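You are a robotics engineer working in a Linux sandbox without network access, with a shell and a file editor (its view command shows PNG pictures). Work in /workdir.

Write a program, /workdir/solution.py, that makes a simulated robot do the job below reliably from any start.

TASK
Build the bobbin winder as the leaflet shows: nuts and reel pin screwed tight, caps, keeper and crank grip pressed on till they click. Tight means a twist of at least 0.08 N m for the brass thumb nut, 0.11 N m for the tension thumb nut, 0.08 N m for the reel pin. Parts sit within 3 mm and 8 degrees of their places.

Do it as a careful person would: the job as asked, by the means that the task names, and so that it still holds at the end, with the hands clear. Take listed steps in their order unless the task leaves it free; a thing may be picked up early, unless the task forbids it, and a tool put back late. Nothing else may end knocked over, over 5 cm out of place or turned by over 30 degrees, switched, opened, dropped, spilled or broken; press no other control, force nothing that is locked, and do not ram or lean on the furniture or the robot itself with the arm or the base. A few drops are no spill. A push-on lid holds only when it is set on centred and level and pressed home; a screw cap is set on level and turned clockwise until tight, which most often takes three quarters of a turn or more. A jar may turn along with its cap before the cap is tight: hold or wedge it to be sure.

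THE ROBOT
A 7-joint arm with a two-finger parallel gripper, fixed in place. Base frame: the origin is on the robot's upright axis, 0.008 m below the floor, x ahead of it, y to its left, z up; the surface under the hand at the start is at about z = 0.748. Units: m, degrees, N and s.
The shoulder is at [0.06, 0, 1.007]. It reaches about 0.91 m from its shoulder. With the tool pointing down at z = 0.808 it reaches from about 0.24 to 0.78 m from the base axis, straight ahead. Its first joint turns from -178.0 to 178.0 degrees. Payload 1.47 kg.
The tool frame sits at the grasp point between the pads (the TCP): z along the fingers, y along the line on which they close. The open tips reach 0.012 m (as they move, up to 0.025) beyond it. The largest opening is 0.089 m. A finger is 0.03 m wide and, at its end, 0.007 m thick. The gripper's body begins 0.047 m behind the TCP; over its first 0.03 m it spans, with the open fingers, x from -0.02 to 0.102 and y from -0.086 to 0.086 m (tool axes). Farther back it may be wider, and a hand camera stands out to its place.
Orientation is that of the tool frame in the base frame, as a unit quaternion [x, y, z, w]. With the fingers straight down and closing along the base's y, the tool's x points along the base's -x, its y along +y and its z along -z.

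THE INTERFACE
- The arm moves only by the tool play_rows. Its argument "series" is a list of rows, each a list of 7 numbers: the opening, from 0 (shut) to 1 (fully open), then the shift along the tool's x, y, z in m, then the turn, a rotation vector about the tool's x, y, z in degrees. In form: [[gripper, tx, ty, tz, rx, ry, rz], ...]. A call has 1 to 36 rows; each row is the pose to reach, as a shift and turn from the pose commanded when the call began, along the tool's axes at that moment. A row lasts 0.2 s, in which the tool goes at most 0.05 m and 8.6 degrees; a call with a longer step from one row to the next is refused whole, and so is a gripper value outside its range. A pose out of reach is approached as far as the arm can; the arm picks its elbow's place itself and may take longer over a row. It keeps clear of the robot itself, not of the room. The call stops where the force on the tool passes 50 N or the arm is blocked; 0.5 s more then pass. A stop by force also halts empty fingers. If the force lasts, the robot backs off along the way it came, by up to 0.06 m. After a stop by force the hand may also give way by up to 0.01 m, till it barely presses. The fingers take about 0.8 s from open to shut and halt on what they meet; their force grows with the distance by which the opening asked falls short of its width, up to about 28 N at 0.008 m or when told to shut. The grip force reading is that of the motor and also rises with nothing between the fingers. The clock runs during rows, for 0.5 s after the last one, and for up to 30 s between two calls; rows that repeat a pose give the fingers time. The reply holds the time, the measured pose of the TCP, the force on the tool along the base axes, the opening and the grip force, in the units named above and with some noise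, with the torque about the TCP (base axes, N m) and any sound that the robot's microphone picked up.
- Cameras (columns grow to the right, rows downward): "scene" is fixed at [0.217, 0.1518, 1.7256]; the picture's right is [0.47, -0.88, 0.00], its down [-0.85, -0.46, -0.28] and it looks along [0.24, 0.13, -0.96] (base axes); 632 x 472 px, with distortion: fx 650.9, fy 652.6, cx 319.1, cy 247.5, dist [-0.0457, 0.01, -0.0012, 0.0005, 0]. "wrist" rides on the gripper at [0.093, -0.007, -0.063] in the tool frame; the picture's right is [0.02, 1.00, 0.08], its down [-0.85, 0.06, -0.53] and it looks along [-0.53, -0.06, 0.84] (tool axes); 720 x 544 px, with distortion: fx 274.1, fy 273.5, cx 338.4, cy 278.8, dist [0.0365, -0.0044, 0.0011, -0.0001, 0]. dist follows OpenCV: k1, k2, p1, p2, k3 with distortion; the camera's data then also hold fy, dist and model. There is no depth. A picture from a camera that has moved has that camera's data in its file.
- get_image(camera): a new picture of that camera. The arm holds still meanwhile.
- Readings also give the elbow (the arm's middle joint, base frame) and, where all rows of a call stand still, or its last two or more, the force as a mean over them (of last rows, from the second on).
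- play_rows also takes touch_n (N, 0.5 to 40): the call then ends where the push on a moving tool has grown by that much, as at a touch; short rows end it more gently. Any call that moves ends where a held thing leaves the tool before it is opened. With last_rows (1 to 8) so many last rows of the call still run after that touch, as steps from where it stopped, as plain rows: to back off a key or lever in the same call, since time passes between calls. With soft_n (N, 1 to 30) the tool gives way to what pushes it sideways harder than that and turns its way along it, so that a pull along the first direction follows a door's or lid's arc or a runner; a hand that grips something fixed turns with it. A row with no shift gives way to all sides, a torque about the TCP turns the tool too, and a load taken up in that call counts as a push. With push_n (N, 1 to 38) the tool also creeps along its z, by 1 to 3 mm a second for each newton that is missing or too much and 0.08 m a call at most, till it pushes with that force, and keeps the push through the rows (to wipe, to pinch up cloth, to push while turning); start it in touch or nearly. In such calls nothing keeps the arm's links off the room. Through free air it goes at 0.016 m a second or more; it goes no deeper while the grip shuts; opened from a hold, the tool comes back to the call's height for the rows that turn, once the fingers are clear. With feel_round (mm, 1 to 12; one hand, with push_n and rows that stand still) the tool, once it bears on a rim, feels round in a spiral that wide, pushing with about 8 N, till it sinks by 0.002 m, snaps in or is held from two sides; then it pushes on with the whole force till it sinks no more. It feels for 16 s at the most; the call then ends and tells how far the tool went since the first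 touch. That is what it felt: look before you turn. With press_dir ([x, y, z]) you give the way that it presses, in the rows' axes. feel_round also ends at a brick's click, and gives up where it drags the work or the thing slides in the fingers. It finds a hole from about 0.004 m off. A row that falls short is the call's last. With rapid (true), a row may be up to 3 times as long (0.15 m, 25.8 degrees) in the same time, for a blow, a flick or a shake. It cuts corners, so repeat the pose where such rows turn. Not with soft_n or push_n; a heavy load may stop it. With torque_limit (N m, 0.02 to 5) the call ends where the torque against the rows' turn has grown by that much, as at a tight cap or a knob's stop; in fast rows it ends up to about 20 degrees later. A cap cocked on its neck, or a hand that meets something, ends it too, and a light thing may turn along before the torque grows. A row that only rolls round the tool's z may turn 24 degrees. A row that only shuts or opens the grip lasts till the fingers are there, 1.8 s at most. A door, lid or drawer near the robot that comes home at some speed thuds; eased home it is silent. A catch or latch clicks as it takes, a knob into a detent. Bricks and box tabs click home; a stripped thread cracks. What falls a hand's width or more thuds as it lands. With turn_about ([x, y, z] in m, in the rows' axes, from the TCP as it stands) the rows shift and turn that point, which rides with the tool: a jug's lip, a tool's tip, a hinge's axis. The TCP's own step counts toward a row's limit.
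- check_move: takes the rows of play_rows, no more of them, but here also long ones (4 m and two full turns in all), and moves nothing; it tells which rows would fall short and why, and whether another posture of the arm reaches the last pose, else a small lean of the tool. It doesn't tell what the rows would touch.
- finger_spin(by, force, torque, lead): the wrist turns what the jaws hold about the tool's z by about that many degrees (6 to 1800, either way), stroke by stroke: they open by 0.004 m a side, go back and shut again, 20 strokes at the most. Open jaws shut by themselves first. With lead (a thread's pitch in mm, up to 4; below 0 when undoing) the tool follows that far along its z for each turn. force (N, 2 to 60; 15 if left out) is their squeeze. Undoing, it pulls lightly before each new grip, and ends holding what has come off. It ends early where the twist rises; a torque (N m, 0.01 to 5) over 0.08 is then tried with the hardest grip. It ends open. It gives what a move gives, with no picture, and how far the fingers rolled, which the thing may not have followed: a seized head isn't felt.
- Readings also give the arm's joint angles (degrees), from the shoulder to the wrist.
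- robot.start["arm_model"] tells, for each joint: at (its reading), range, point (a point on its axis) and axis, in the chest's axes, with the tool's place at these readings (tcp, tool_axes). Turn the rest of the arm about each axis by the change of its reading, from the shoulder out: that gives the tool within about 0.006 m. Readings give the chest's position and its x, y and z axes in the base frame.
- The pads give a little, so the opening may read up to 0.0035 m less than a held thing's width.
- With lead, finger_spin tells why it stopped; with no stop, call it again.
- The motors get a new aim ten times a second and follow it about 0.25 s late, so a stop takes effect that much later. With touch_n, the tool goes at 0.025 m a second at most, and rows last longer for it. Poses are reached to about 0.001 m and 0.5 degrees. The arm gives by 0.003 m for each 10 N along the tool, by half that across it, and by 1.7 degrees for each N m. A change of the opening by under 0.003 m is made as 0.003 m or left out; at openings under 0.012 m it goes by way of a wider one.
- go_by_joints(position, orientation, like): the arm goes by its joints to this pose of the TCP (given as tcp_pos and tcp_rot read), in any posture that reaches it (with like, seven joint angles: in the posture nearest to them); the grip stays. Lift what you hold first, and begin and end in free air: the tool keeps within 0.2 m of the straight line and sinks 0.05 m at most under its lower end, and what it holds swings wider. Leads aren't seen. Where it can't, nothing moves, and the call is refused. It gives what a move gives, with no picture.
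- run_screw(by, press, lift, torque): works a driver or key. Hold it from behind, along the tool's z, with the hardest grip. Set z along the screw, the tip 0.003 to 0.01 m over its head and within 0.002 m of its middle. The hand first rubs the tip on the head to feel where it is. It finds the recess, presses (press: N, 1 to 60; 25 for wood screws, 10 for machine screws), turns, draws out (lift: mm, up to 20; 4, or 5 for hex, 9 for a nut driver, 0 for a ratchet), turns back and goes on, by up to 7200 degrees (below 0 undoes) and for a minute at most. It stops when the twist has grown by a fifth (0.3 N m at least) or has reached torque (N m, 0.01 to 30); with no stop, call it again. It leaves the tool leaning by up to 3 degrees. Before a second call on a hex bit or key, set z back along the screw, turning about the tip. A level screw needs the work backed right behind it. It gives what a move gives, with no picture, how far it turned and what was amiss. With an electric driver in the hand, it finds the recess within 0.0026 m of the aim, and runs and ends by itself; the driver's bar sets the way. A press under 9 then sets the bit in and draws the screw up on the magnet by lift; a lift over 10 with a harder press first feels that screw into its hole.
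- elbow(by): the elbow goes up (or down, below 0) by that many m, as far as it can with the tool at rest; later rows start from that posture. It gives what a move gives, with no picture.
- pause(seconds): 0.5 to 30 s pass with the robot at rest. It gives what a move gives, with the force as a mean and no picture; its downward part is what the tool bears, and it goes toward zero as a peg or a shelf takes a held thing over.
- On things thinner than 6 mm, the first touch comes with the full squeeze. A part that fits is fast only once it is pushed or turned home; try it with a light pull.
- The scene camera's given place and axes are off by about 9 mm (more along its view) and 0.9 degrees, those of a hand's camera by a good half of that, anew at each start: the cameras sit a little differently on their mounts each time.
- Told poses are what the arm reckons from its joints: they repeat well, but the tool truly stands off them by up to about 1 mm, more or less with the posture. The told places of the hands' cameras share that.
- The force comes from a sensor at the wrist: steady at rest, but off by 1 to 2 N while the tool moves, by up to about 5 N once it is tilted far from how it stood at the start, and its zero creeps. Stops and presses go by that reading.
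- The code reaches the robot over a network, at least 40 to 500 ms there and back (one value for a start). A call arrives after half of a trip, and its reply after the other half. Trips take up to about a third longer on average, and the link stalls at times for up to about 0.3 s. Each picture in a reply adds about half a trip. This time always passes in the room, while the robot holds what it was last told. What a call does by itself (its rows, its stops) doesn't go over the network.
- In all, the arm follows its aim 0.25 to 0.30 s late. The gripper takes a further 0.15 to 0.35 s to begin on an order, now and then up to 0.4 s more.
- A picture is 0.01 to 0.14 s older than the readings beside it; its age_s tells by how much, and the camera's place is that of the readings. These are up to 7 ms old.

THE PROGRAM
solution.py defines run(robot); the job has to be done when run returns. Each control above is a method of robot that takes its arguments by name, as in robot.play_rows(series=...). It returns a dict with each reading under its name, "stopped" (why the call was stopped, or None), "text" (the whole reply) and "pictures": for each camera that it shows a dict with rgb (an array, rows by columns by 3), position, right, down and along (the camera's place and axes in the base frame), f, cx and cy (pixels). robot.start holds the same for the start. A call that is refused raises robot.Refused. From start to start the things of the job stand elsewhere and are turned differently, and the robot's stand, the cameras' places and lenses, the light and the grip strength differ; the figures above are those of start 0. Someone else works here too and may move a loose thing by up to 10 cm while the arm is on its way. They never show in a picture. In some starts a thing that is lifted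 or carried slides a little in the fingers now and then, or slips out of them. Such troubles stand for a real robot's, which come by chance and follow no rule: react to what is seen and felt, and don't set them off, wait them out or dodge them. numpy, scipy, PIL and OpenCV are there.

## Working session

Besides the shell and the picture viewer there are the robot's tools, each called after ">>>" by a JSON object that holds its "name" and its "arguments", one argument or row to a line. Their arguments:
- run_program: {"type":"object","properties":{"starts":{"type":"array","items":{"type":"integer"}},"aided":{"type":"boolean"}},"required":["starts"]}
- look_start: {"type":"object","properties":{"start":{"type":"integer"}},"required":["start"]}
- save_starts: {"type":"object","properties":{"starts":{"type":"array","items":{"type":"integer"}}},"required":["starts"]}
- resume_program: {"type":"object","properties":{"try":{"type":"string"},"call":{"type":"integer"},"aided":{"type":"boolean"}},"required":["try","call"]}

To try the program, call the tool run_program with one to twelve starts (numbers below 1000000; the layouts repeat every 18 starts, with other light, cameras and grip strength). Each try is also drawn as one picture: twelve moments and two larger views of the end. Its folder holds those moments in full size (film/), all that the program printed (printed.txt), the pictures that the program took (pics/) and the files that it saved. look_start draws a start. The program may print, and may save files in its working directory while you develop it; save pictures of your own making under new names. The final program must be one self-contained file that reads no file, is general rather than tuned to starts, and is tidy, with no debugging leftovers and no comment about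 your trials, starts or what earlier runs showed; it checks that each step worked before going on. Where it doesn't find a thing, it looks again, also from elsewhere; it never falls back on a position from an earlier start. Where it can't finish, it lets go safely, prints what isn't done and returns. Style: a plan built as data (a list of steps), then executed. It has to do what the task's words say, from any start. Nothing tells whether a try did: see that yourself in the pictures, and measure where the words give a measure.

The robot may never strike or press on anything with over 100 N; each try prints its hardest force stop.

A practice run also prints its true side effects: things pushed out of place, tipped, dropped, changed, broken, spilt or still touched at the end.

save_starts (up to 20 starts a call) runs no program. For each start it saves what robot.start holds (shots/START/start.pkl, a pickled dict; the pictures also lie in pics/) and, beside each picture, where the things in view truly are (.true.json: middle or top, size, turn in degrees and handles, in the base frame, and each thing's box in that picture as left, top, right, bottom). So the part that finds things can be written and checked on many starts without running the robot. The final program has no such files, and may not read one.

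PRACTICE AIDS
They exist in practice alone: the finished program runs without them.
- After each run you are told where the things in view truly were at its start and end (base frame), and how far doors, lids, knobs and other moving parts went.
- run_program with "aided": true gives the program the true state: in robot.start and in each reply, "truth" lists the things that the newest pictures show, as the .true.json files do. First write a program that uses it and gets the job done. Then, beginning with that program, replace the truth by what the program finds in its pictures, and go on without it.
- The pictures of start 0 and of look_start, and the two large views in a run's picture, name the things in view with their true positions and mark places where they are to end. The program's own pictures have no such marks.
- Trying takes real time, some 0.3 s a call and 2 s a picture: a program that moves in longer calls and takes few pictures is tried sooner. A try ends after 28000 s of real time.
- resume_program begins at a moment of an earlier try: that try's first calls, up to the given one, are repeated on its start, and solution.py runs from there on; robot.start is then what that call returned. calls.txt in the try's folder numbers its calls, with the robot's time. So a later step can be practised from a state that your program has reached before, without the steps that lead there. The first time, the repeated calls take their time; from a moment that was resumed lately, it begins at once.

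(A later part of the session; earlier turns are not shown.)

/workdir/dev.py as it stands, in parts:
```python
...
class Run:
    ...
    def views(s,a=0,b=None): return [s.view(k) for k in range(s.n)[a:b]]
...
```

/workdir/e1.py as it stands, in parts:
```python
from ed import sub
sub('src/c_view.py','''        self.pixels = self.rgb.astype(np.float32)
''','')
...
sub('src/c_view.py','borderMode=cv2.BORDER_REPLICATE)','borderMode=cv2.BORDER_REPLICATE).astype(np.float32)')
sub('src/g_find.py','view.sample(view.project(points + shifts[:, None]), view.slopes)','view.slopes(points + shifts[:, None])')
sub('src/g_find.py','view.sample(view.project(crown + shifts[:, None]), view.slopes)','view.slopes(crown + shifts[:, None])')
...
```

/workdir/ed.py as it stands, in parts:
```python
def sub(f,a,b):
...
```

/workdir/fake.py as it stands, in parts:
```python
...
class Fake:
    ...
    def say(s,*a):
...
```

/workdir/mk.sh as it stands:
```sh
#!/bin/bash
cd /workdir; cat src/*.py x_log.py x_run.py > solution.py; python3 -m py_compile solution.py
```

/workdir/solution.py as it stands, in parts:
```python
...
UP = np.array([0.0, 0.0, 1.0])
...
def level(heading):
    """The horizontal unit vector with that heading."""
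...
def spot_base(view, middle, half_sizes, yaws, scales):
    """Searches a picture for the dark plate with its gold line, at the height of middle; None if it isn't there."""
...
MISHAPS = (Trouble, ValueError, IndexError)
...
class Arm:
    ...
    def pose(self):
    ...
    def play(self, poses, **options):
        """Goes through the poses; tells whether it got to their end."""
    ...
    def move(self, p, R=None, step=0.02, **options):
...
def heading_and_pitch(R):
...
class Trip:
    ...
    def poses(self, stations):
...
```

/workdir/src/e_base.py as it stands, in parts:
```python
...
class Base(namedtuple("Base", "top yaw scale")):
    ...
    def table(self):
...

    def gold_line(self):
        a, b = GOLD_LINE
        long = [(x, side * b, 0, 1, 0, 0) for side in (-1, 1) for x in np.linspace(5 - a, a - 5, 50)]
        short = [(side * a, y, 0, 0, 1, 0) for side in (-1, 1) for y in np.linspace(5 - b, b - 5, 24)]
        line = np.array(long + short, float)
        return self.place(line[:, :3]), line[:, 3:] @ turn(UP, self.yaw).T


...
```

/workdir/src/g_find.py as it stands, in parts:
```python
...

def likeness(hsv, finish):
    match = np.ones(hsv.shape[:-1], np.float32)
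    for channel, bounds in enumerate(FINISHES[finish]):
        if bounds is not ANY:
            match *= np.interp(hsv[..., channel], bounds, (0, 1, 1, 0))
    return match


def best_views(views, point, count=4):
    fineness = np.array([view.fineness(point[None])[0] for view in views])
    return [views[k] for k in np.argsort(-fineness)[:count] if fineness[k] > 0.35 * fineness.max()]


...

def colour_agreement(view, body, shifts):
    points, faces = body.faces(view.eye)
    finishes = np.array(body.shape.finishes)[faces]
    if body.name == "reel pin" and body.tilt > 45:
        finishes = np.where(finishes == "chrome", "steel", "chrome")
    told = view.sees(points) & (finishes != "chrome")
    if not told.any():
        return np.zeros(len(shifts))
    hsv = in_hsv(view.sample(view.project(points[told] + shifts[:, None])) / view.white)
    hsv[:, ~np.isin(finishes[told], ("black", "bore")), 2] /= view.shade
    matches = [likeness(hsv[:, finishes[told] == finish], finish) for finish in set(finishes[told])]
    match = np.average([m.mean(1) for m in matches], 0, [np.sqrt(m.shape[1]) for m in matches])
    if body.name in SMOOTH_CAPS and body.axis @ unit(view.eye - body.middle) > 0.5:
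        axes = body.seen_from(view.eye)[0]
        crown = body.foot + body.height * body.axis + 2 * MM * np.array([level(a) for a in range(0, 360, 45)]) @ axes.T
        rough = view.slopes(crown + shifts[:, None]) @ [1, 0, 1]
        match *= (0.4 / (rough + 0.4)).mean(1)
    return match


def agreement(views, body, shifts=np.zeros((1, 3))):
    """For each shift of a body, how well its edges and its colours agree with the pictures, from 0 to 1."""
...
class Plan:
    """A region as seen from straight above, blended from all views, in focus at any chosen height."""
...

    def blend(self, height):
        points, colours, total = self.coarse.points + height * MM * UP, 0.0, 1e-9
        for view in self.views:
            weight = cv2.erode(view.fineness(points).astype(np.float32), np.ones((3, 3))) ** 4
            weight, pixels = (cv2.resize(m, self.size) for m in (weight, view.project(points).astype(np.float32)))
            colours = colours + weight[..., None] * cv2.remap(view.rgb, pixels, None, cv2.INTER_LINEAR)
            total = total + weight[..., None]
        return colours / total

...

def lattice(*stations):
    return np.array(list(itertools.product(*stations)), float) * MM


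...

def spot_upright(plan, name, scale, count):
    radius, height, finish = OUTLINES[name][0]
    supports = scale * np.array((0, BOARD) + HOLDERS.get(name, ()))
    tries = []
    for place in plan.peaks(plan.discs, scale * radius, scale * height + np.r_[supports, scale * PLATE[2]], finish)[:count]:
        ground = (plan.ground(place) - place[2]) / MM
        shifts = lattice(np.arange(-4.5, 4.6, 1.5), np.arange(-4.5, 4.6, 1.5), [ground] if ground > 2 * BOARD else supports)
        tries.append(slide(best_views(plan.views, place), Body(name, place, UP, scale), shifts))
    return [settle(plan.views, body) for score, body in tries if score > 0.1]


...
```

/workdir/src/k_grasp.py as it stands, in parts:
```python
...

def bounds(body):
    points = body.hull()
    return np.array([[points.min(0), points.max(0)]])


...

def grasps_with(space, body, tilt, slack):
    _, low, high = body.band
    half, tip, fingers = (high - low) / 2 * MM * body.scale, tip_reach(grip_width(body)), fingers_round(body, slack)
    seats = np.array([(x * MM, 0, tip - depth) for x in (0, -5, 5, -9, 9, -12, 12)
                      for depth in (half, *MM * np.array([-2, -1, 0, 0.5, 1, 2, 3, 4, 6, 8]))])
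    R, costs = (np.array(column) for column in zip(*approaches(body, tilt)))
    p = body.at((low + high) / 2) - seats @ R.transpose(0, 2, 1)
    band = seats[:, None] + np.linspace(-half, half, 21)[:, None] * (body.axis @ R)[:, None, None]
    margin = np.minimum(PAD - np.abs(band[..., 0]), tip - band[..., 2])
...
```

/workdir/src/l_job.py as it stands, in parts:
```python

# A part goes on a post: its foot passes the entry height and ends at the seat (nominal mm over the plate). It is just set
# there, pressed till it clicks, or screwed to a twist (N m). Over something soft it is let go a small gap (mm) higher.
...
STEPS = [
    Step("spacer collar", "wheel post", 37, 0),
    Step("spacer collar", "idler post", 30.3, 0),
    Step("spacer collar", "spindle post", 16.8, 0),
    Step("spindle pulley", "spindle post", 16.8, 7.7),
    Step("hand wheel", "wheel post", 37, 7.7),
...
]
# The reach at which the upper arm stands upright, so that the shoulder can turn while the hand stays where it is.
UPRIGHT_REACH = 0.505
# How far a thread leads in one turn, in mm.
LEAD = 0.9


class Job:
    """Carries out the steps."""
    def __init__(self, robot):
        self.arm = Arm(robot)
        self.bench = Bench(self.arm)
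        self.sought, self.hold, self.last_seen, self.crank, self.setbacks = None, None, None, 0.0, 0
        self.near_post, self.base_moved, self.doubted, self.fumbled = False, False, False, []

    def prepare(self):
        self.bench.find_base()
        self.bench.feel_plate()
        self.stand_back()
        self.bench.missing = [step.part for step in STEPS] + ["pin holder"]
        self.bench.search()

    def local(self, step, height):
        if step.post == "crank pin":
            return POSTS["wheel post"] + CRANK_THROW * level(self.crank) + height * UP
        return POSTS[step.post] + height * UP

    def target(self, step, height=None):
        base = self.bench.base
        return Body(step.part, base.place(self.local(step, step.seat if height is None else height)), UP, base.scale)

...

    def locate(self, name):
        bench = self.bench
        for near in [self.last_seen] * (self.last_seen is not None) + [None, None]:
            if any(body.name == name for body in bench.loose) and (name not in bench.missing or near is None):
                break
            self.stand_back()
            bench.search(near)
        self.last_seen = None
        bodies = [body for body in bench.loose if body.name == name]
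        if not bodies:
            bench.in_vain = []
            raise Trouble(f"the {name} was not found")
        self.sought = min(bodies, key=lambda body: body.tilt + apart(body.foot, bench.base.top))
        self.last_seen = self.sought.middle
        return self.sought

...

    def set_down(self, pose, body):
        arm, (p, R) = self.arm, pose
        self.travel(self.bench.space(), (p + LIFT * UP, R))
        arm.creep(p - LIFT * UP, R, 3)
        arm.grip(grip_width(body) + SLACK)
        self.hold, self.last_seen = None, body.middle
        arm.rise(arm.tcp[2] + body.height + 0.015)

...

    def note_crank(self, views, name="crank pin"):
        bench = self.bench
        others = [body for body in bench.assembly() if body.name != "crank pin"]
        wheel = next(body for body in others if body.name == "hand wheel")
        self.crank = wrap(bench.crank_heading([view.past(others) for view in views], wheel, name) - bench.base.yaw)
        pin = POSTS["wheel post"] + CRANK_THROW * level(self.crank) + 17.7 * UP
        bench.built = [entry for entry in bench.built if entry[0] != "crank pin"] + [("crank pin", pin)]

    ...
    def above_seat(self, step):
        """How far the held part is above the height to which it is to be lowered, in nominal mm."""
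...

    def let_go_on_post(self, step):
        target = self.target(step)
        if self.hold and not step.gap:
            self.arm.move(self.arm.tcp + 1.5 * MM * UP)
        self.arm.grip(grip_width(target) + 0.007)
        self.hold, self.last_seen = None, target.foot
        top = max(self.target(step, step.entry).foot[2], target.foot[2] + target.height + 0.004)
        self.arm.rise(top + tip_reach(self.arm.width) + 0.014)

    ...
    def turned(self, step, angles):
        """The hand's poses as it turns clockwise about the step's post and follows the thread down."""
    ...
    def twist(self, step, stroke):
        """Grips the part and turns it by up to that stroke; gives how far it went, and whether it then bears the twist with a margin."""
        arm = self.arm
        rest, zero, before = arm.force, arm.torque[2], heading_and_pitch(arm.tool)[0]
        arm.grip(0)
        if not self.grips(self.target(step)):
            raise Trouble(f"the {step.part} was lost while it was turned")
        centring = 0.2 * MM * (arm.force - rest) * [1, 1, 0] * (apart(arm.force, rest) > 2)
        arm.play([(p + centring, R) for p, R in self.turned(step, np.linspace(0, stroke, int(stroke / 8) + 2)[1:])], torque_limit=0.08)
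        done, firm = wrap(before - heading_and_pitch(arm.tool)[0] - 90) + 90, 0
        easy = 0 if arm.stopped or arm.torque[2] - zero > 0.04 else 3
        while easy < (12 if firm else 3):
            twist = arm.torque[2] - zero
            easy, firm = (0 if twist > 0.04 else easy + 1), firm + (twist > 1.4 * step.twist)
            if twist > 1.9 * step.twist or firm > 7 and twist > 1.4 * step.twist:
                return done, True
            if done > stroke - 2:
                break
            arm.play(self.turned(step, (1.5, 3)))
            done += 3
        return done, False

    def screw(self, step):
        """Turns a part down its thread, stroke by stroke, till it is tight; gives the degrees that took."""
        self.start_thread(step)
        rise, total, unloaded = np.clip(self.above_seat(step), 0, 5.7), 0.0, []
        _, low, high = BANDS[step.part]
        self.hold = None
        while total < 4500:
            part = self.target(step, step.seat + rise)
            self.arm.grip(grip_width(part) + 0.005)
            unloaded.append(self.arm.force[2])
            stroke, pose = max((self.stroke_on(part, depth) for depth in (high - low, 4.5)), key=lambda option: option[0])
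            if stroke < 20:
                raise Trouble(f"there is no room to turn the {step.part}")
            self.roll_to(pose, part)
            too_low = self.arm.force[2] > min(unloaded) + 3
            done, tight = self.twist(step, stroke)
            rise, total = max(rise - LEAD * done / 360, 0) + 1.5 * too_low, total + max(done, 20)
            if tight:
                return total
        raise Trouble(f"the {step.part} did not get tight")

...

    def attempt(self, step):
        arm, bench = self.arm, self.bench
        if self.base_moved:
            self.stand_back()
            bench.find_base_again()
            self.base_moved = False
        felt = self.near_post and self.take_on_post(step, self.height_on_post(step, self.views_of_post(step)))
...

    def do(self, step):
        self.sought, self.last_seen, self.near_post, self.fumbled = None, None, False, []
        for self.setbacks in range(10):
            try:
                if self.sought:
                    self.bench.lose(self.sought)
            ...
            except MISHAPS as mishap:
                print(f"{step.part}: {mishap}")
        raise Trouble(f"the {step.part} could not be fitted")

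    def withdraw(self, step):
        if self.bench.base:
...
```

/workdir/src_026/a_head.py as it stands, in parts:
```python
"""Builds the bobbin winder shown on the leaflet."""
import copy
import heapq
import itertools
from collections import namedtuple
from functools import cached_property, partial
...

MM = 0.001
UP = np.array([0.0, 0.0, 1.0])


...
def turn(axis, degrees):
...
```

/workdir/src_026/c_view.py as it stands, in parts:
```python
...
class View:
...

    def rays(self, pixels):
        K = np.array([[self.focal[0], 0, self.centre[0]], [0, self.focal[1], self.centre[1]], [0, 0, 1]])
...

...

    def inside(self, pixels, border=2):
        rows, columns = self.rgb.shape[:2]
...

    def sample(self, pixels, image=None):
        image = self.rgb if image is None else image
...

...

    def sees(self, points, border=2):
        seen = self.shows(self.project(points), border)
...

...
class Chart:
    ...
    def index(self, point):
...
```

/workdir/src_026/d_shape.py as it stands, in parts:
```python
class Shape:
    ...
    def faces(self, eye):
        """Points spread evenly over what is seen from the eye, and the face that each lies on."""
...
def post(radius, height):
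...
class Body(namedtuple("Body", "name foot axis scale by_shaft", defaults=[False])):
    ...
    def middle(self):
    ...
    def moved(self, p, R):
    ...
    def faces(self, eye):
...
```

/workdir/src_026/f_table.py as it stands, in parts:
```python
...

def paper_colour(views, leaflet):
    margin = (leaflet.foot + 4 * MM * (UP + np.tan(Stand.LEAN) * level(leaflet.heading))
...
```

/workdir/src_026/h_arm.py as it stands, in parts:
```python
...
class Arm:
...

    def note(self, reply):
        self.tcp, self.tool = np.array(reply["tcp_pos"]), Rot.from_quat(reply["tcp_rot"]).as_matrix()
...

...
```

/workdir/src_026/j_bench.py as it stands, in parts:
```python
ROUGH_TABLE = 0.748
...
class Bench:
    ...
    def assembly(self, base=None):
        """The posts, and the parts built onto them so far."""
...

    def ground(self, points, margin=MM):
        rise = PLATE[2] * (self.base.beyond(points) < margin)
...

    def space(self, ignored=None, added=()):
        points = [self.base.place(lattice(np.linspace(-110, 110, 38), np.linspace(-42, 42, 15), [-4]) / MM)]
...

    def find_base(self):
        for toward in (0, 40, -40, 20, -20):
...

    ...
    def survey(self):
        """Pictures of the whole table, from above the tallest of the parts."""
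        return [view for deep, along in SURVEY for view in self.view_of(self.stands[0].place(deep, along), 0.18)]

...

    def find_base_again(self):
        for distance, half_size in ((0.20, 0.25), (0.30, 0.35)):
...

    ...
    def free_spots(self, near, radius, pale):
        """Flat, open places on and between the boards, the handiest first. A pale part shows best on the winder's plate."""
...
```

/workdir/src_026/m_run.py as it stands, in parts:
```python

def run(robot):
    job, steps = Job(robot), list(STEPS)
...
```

```bash
cd /workdir && cat ed.py && python3 - <<'E'
import re
from ed import sub
def doc(f,head,text):
    ind=re.match(r' *',head).group(0)+'    '
    sub('src/'+f,head+'\n',head+'\n'+ind+'"""'+text+'"""\n')
# unused
s=open('src/c_view.py').read(); a=s.index('    def rays(self'); b=s.index('    def inside(self'); open('src/c_view.py','w').write(s[:a]+s[b:])
# the plan goes to the top
s=open('src/l_job.py').read(); a=s.index('# A part goes on a post'); b=s.index('# The reach at which'); plan=s[a:b]; open('src/l_job.py','w').write(s[:a]+s[b:])
sub('src/a_head.py','MM = 0.001\n',plan+'\nMM = 0.001\n')
sub('src/a_head.py','"""Builds the bobbin winder shown on the leaflet."""','''"""Builds the bobbin winder shown on the leaflet.

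The wrist camera is calibrated on the winder's base, and the loose parts are found by fitting their shapes to its pictures.
Then the STEPS are carried out in turn. Each is checked by touch, sound or sight, and is tried again after a mishap.
"""''')
doc('f_table.py','def paper_colour(views, leaflet):',"The colour of the leaflet's margin, which serves as white.")
doc('g_find.py','def likeness(hsv, finish):',"How well colours fit a finish, from 0 to 1.")
doc('g_find.py','def colour_agreement(view, body, shifts):',"For each shift of a body, how well the picture's colours fit the finishes of its faces.")
doc('g_find.py','def spot_upright(plan, name, scale, count):',"Looks at so many of the likeliest places for a part that stands.")
doc('g_find.py','def lattice(*stations):',"All the points with these coordinates, given in mm.")
doc('g_find.py','def best_views(views, point, count=4):',"The views that show a point in the finest detail.")
doc('k_grasp.py','def grasps_with(space, body, tilt, slack):',"Yields the grasps for which the fingers open by that slack, the best first.")
doc('k_grasp.py','def bounds(body):',"A box round a body.")
doc('c_view.py','    def sample(self, pixels, image=None):',"The values of the picture, or of an image of its size, between the pixels.")
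doc('c_view.py','    def sees(self, points, border=2):',"Whether points are in the picture and hidden neither by the fingers nor by a screen.")
doc('e_base.py','    def gold_line(self):',"Points and directions of the line that is painted round the plate.")
doc('g_find.py','    def blend(self, height):',"The colours at that height (mm), one to the mm, mostly from the views that show them best.")
doc('h_arm.py','    def note(self, reply):',"Keeps the readings of a reply, and counts the clicks heard.")
doc('j_bench.py','    def ground(self, points, margin=MM):',"The height of the table, a board or the plate under these points.")
doc('j_bench.py','    def space(self, ignored=None, added=()):',"The room that the known things leave to the hand.")
doc('j_bench.py','    def find_base(self):',"Looks round for the winder's base, calibrates the camera on it, and finds the leaflet behind it.")
doc('j_bench.py','    def find_base_again(self):',"Looks from high up for a base that has been moved.")
doc('l_job.py','    def prepare(self):',"Finds the base, the leaflet and the parts.")
doc('l_job.py','    def locate(self, name):',"The handiest loose part of that name. A lost one is sought where it was last seen, then all over the table.")
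doc('l_job.py','    def set_down(self, pose, body):',"Lowers the held part in that pose till it touches, and lets go.")
doc('l_job.py','    def note_crank(self, views, name="crank pin"):',"Sees which way the crank points.")
doc('l_job.py','    def let_go_on_post(self, step):',"Opens the fingers a little and lifts them off the post.")
doc('l_job.py','    def attempt(self, step):',"One try at a step, from wherever its part now is to the look that shows it on its seat.")
doc('l_job.py','    def local(self, step, height):',"A point on the axis of the step's post, in nominal mm on the base.")
doc('l_job.py','    def target(self, step, height=None):',"The step's part on its post, at that height or on its seat.")
doc('l_job.py','    def withdraw(self, step):',"Lets go safely, and takes the hand clear of the work.")
doc('m_run.py','def run(robot):',"Does the steps in their order, and tells what is left if one of them can't be done.")
J='src/l_job.py'
sub(J,'''    def do(self, step):
        self.sought, self.last_seen, self.near_post, self.fumbled = None, None, False, []
        for self.setbacks in range(10):
            try:''','''    def do(self, step):
        """Tries a step till it has worked."""
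        self.sought, self.last_seen, self.near_post, self.fumbled, self.setbacks = None, None, False, [], 0
        while self.setbacks < TRIES:
            try:''')
sub(J,'''                print(f"{step.part}: {mishap}")
''','''                print(f"{step.part}: {mishap}")
                self.setbacks += 1
''')
sub(J,'LEAD = 0.9\n','LEAD = 0.9\n# How often a step is tried.\nTRIES = 10\n')
sub(J,'''        self.sought, self.hold, self.last_seen, self.crank, self.setbacks = None, None, None, 0.0, 0
        self.near_post, self.base_moved, self.doubted, self.fumbled = False, False, False, []
''','''        self.hold = None  # The part between the fingers, in the tool's frame.
        self.crank = 0.0  # The crank's heading on the base.
        self.base_moved = False
        self.setbacks = 0  # How often the present step has failed.
        self.sought = None  # The loose part that the hand is going for.
        self.last_seen = None  # Where to look first if the step's part is lost.
        self.near_post = False  # Whether the step's part may be on its post already.
        self.doubted = False  # Whether the last look before a grasp missed the part.
        self.fumbled = []  # The tool's axes in the grasps that have failed.
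''')
sub(J,'''        """Grips the part and turns it by up to that stroke; gives how far it went, and whether it then bears the twist with a margin."""''',
'''        """Grips the part and turns it by up to that stroke; gives how far it went, and its twist if that is safely tight."""''')
sub(J,'return done, True','return done, twist')
sub(J,'return done, False','return done, None')
sub(J,'''            if tight:
''','''            if tight:
                print(f"{step.part}: tight at {tight:.2f} N m")
''')
titles=dict(b_kin='The arm\'s kinematics and the fingers\' shape',c_view='Pictures',d_shape='The parts\' shapes',e_base='Finding the base',f_table='Finding the leaflet',g_find='Finding the parts',h_arm='Moving the arm',i_space='Free space and ways through it',j_bench='Keeping track of the table',k_grasp='Grasps',l_job='Carrying out the steps')
for f,t in titles.items():
    s=open(f'src/{f}.py').read().lstrip('\n'); open(f'src/{f}.py','w').write(f'\n\n# ---- {t} ----\n\n'+s)
E
cat src/*.py | awk 'length>128 {print length": "$0}'
```

```text
def sub(f,a,b):
    f='/workdir/'+f; s=open(f).read(); assert s.count(a)==1,(f,s.count(a),a); open(f,'w').write(s.replace(a,b))
130:     return Shape((0, 0), (radius, 0, "grey"), (radius, height - 1.7, "grey"), (radius - 0.9, height, "grey"), (0, height, "grey"))
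129:         roundness = sum(cv2.filter2D(edge, -1, rim * wave(2 * angle) / rim.sum()) for edge, wave in zip(edges, (np.cos, np.sin)))
129:         shifts = lattice(np.arange(-9, 9.1, 1.5), np.arange(-3, 3.1, 1.5), np.unique(np.linspace(min(grounds), max(grounds), 3)))
129:     return [Sighting(score * (0.4 + 0.6 * ramp(abs(plan.gap_under(body)), 3.5 * MM, 2 * MM)), body) for score, body in sightings]
131:          "hand wheel": (7, 15, 162), "idler wheel": (15, 90, 165, 180), "spindle pulley": (25, 90, 110), "reel pin": (90, 95, 101),
136:             base = spot_base(views[0], 0.5 * level(toward) + (ROUGH_TABLE + 0.01) * UP, (0.45, 0.55), range(0, 180, 3), (0.92, 1, 1.08))
138:         return max(base, base._replace(yaw=base.yaw + 180), key=lambda way: sum(agreement(views, body)[0] for body in self.assembly(way)))
129:         roomy = (k for k in np.flatnonzero(fine)[np.argsort(costs[fine])] if space.clearance(p[[k]], R[[k]], fingers)[0] > 0.014)
129:                 base = spot_base(view, self.base.top, (half_size,) * 2, self.base.yaw + np.arange(-90, 90, 3), [self.base.scale])
132:         return Plan(self.views, np.r_[middle[:2], self.base.table], self.stands[0].heading, half_sizes, self.unclaimed, self.ground)
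130:         """Places where these parts may be. One that seems to stand may lie there; any other is sought everywhere in all poses."""
136:         return [Sighting(score * (0.3 + 1.2 * plan.relief(body) if body.name == "crank grip" else 1), body) for score, body in sightings
130:         for spot in self.bench.free_spots(near, hold.height / 2 if tilt else hold.radius, hold.name == "crank grip" and not tilt):
140:         threaded = {"set": step.entry - step.seat - 3.5, "screw": step.entry - step.seat + 4, "press": 3.7 + self.setbacks / 3}[step.finish]
129:             if not arm.move(arm.tcp + (0.2 * MM * push - off) * [1, 1, 0] - (0.004 if push[2] < 25 else 0.002) * UP, step=0.002):
135:         arm.play([(p + centring, R) for p, R in self.turned(step, np.linspace(0, stroke, int(stroke / 8) + 2)[1:])], torque_limit=0.08)
```

```bash
cd /workdir && python3 - <<'E'
from ed import sub
sub('src/d_shape.py','''(radius - 0.9, height, "grey"), (0, height, "grey"))''','''(radius - 0.9, height, "grey"),
                 (0, height, "grey"))''')
G='src/g_find.py'
sub(G,'''rim.sum()) for edge, wave in zip(edges, (np.cos, np.sin)))''','''rim.sum())
                        for edge, wave in zip(edges, (np.cos, np.sin)))''')
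sub(G,'''        shifts = lattice(np.arange(-9, 9.1, 1.5), np.arange(-3, 3.1, 1.5), np.unique(np.linspace(min(grounds), max(grounds), 3)))''',
'''        rises = np.unique(np.linspace(min(grounds), max(grounds), 3))
        shifts = lattice(np.arange(-9, 9.1, 1.5), np.arange(-3, 3.1, 1.5), rises)''')
sub(G,'''2 * MM)), body) for score, body in sightings]''','''2 * MM)), body)
            for score, body in sightings]''')
B='src/j_bench.py'
sub(B,''' "spindle pulley": (25, 90, 110), "reel pin": (90, 95, 101),
         "tension disc"''',''' "spindle pulley": (25, 90, 110),
         "reel pin": (90, 95, 101), "tension disc"''')
sub(B,'''            base = spot_base(views[0], 0.5 * level(toward) + (ROUGH_TABLE + 0.01) * UP, (0.45, 0.55), range(0, 180, 3), (0.92, 1, 1.08))''',
'''            middle = 0.5 * level(toward) + (ROUGH_TABLE + 0.01) * UP
            base = spot_base(views[0], middle, (0.45, 0.55), range(0, 180, 3), (0.92, 1, 1.08))''')
sub(B,'''        return max(base, base._replace(yaw=base.yaw + 180), key=lambda way: sum(agreement(views, body)[0] for body in self.assembly(way)))''',
'''        """The base, turned end for end if its posts fit the pictures better so."""
        return max(base, base._replace(yaw=base.yaw + 180),
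                   key=lambda way: sum(agreement(views, body)[0] for body in self.assembly(way)))''')
sub(B,'''        roomy = (k for k in np.flatnonzero(fine)[np.argsort(costs[fine])] if space''','''        order = np.flatnonzero(fine)[np.argsort(costs[fine])]
        roomy = (k for k in order if space''')
sub(B,'''                base = spot_base(view, self.base.top, (half_size,) * 2, self.base.yaw + np.arange(-90, 90, 3), [self.base.scale])''',
'''                yaws = self.base.yaw + np.arange(-90, 90, 3)
                base = spot_base(view, self.base.top, (half_size,) * 2, yaws, [self.base.scale])''')
sub(B,'''        return Plan(self.views, np.r_[middle[:2], self.base.table], self.stands''','''        on_table = np.r_[middle[:2], self.base.table]
        return Plan(self.views, on_table, self.stands''')
sub(B,'''One that seems to stand may lie there; any other is sought everywhere in all poses."""''','''One that seems to stand may lie there; any other is sought in all poses."""''')
sub(B,''' else 1), body) for score, body in sightings
                if score''',''' else 1), body)
                for score, body in sightings
                if score''')
J='src/l_job.py'
sub(J,'''        for spot in self.bench.free_spots(near, hold.height / 2 if tilt else hold.radius, hold.name == "crank grip" and not tilt):''',
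'''        pale = hold.name == "crank grip" and not tilt
        for spot in self.bench.free_spots(near, hold.height / 2 if tilt else hold.radius, pale):''')
sub(J,'''        threaded = {"set": step.entry - step.seat - 3.5, "screw": step.entry - step.seat + 4, "press": 3.7 + self.setbacks / 3}[step.finish]''',
'''        length = step.entry - step.seat
        threaded = {"set": length - 3.5, "screw": length + 4, "press": 3.7 + self.setbacks / 3}[step.finish] - step.gap''')
sub(J,'''            if not arm.move(arm.tcp + (0.2 * MM * push - off) * [1, 1, 0] - (0.004 if push[2] < 25 else 0.002) * UP, step=0.002):''',
'''            centring, deeper = (0.2 * MM * push - off) * [1, 1, 0], 0.004 if push[2] < 25 else 0.002
            if not arm.move(arm.tcp + centring - deeper * UP, step=0.002):''')
sub(J,'''        arm.play([(p + centring, R) for p, R in self.turned(step, np.linspace(0, stroke, int(stroke / 8) + 2)[1:])], torque_limit=0.08)''',
'''        angles = np.linspace(0, stroke, int(stroke / 8) + 2)[1:]
        arm.play([(p + centring, R) for p, R in self.turned(step, angles)], torque_limit=0.08)''')
# dev logging by wrapping
s=open('x_run.py').read()
s=s.replace("def run(robot):\n    robot=Spy","""def _wrap(name,before=None,after=None):
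    f=getattr(Job,name)
    def g(job,*a,**k):
        if before: job.arm.robot.say(*before(job,*a))
        o=f(job,*a,**k)
        if after: job.arm.robot.say(*after(job,o,*a))
        return o
    setattr(Job,name,g)
_wrap('take',before=lambda j,b,g:('take',b.name,0,'[] hold',g.hold.foot*1e3,np.round(heading_and_pitch(g.pose[1]))))
_wrap('shift_on_table',after=lambda j,o,b:('seen',o[:2]*1e3))
_wrap('note_crank',after=lambda j,o,*a:('crank %.1f'%j.crank,))
_wrap('lower',after=lambda j,o,s:('left %.2f'%j.above_seat(s),))
_wrap('screw',after=lambda j,o,s:('total %.0f'%o,))
_wrap('height_on_post',after=lambda j,o,*a:('onpost',o))
_att=Job.attempt
def attempt(job,step):
    try: return _att(job,step)
    except MISHAPS as e: job.arm.robot.say('TROUBLE',e); raise
Job.attempt=attempt
def run(robot):
    robot=Spy""")
open('x_run.py','w').write(s)
E
cat src/*.py > solution.py; python3 -c "import solution"; wc solution.py; grep -c "" fake.py; tail -12 fake.py; time (timeout 550 python3 fake.py 0 1 2 3 4 5 6 7 8 | cut -c1-170 & timeout 550 python3 fake.py 9 10 11 12 13 14 15 16 17 | cut -c1-170; wait)
```

```text
  2371  15590 125902 solution.py
56
def test(w,tag):
    j=Dry(w); t=time.time(); bad=0
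    for step in STEPS:
        try: j.dry(step)
        except Trouble as e:
            import traceback; bad+=1
            j.notes.append('**FAIL %s: %s @%s'%(step.part,e,'/'.join(f.name for f in traceback.extract_tb(e.__traceback__)[2:-1]))); j.hold=None
            r=j.arm.robot; b=j.bench; r.p=b.on_table(-.2,0)+HIGH*UP; r.R=facing(b.stands[0].heading+60); j.arm.note(r.reply())
    print(tag,'%.0fs'%(time.time()-t),j.arm.robot.rows,' '.join(j.notes),flush=True); return bad
def world(i): return pickle.load(open(f'/workdir/worlds/{i}.pkl','rb'))
if __name__=='__main__':
    for i in sys.argv[1:]: test(world(int(i)),i)
0 20s 2290 nut t0 p20 grip t87 p10 >0
1 28s 2399 cap t0 p20 grip t90 p20 >0
2 21s 2428 collar t43 p20 >0 cap t0 p20 grip t89 p10 >0
3 24s 2401 grip t88 p20 >0 pin t0 p-10 cap t34 p0 >0
4 28s 2611 wheel t0 p-60 >0 grip t85 p20 >0 nut t0 p-60
5 30s 2319 grip t92 p-60 >0 keeper t0 p-10
6 21s 2481 grip t91 p-60 >90 grip t90 p20 >0 bobbin t0 p-20 cap t0 p-10
7 22s 2343 grip t87 p20 >0 reel t0 p20
8 22s 2553 collar t0 p-10 collar t0 p10 grip t90 p20 >0 nut t42 p0 >0 cap t0 p-40
9 23s 2339 grip t90 p20 >0
10 27s 2478 collar t0 p10 wheel t0 p-10 cap t0 p10 grip t88 p-10 >90 grip t90 p20 >0
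11 30s 2594 collar t42 p0 >0 wheel t6 p0 >0 grip t91 p20 >0 nut t0 p-30
12 27s 2451 grip t88 p0 >90 grip t90 p10 >0
13 31s 2570 collar t0 p-20 collar t0 p-50 grip t87 p0 >90 grip t90 p20 >0
14 24s 2404 collar t0 p10 cap t0 p-10 grip t89 p20 >0 cap t0 p10
15 20s 2383 grip t85 p20 >0
16 23s 2303 wheel t0 p-50 grip t90 p-60 >0
17 20s 2525 cap t0 p10 grip t95 p0 >90 grip t90 p20 >0 cap t0 p-50
real	3m45.511s
user	5m36.517s
sys	0m2.464s
```

```bash
cd /workdir; cp solution.py sol_027.py; grep -n "say\|open(\|pickle\|truth" solution.py; free -m | head -2
```

```text
1349:    def is_open(self, corners):
1357:            if self.is_open(corners):
1378:                if self.is_open([way[-1], other[-1]]):
1384:            if self.is_open([corners[k - 1], corners[k + 1]]):
               total        used        free      shared  buff/cache   available
Mem:            3987         385        3509          13         340        3602
```

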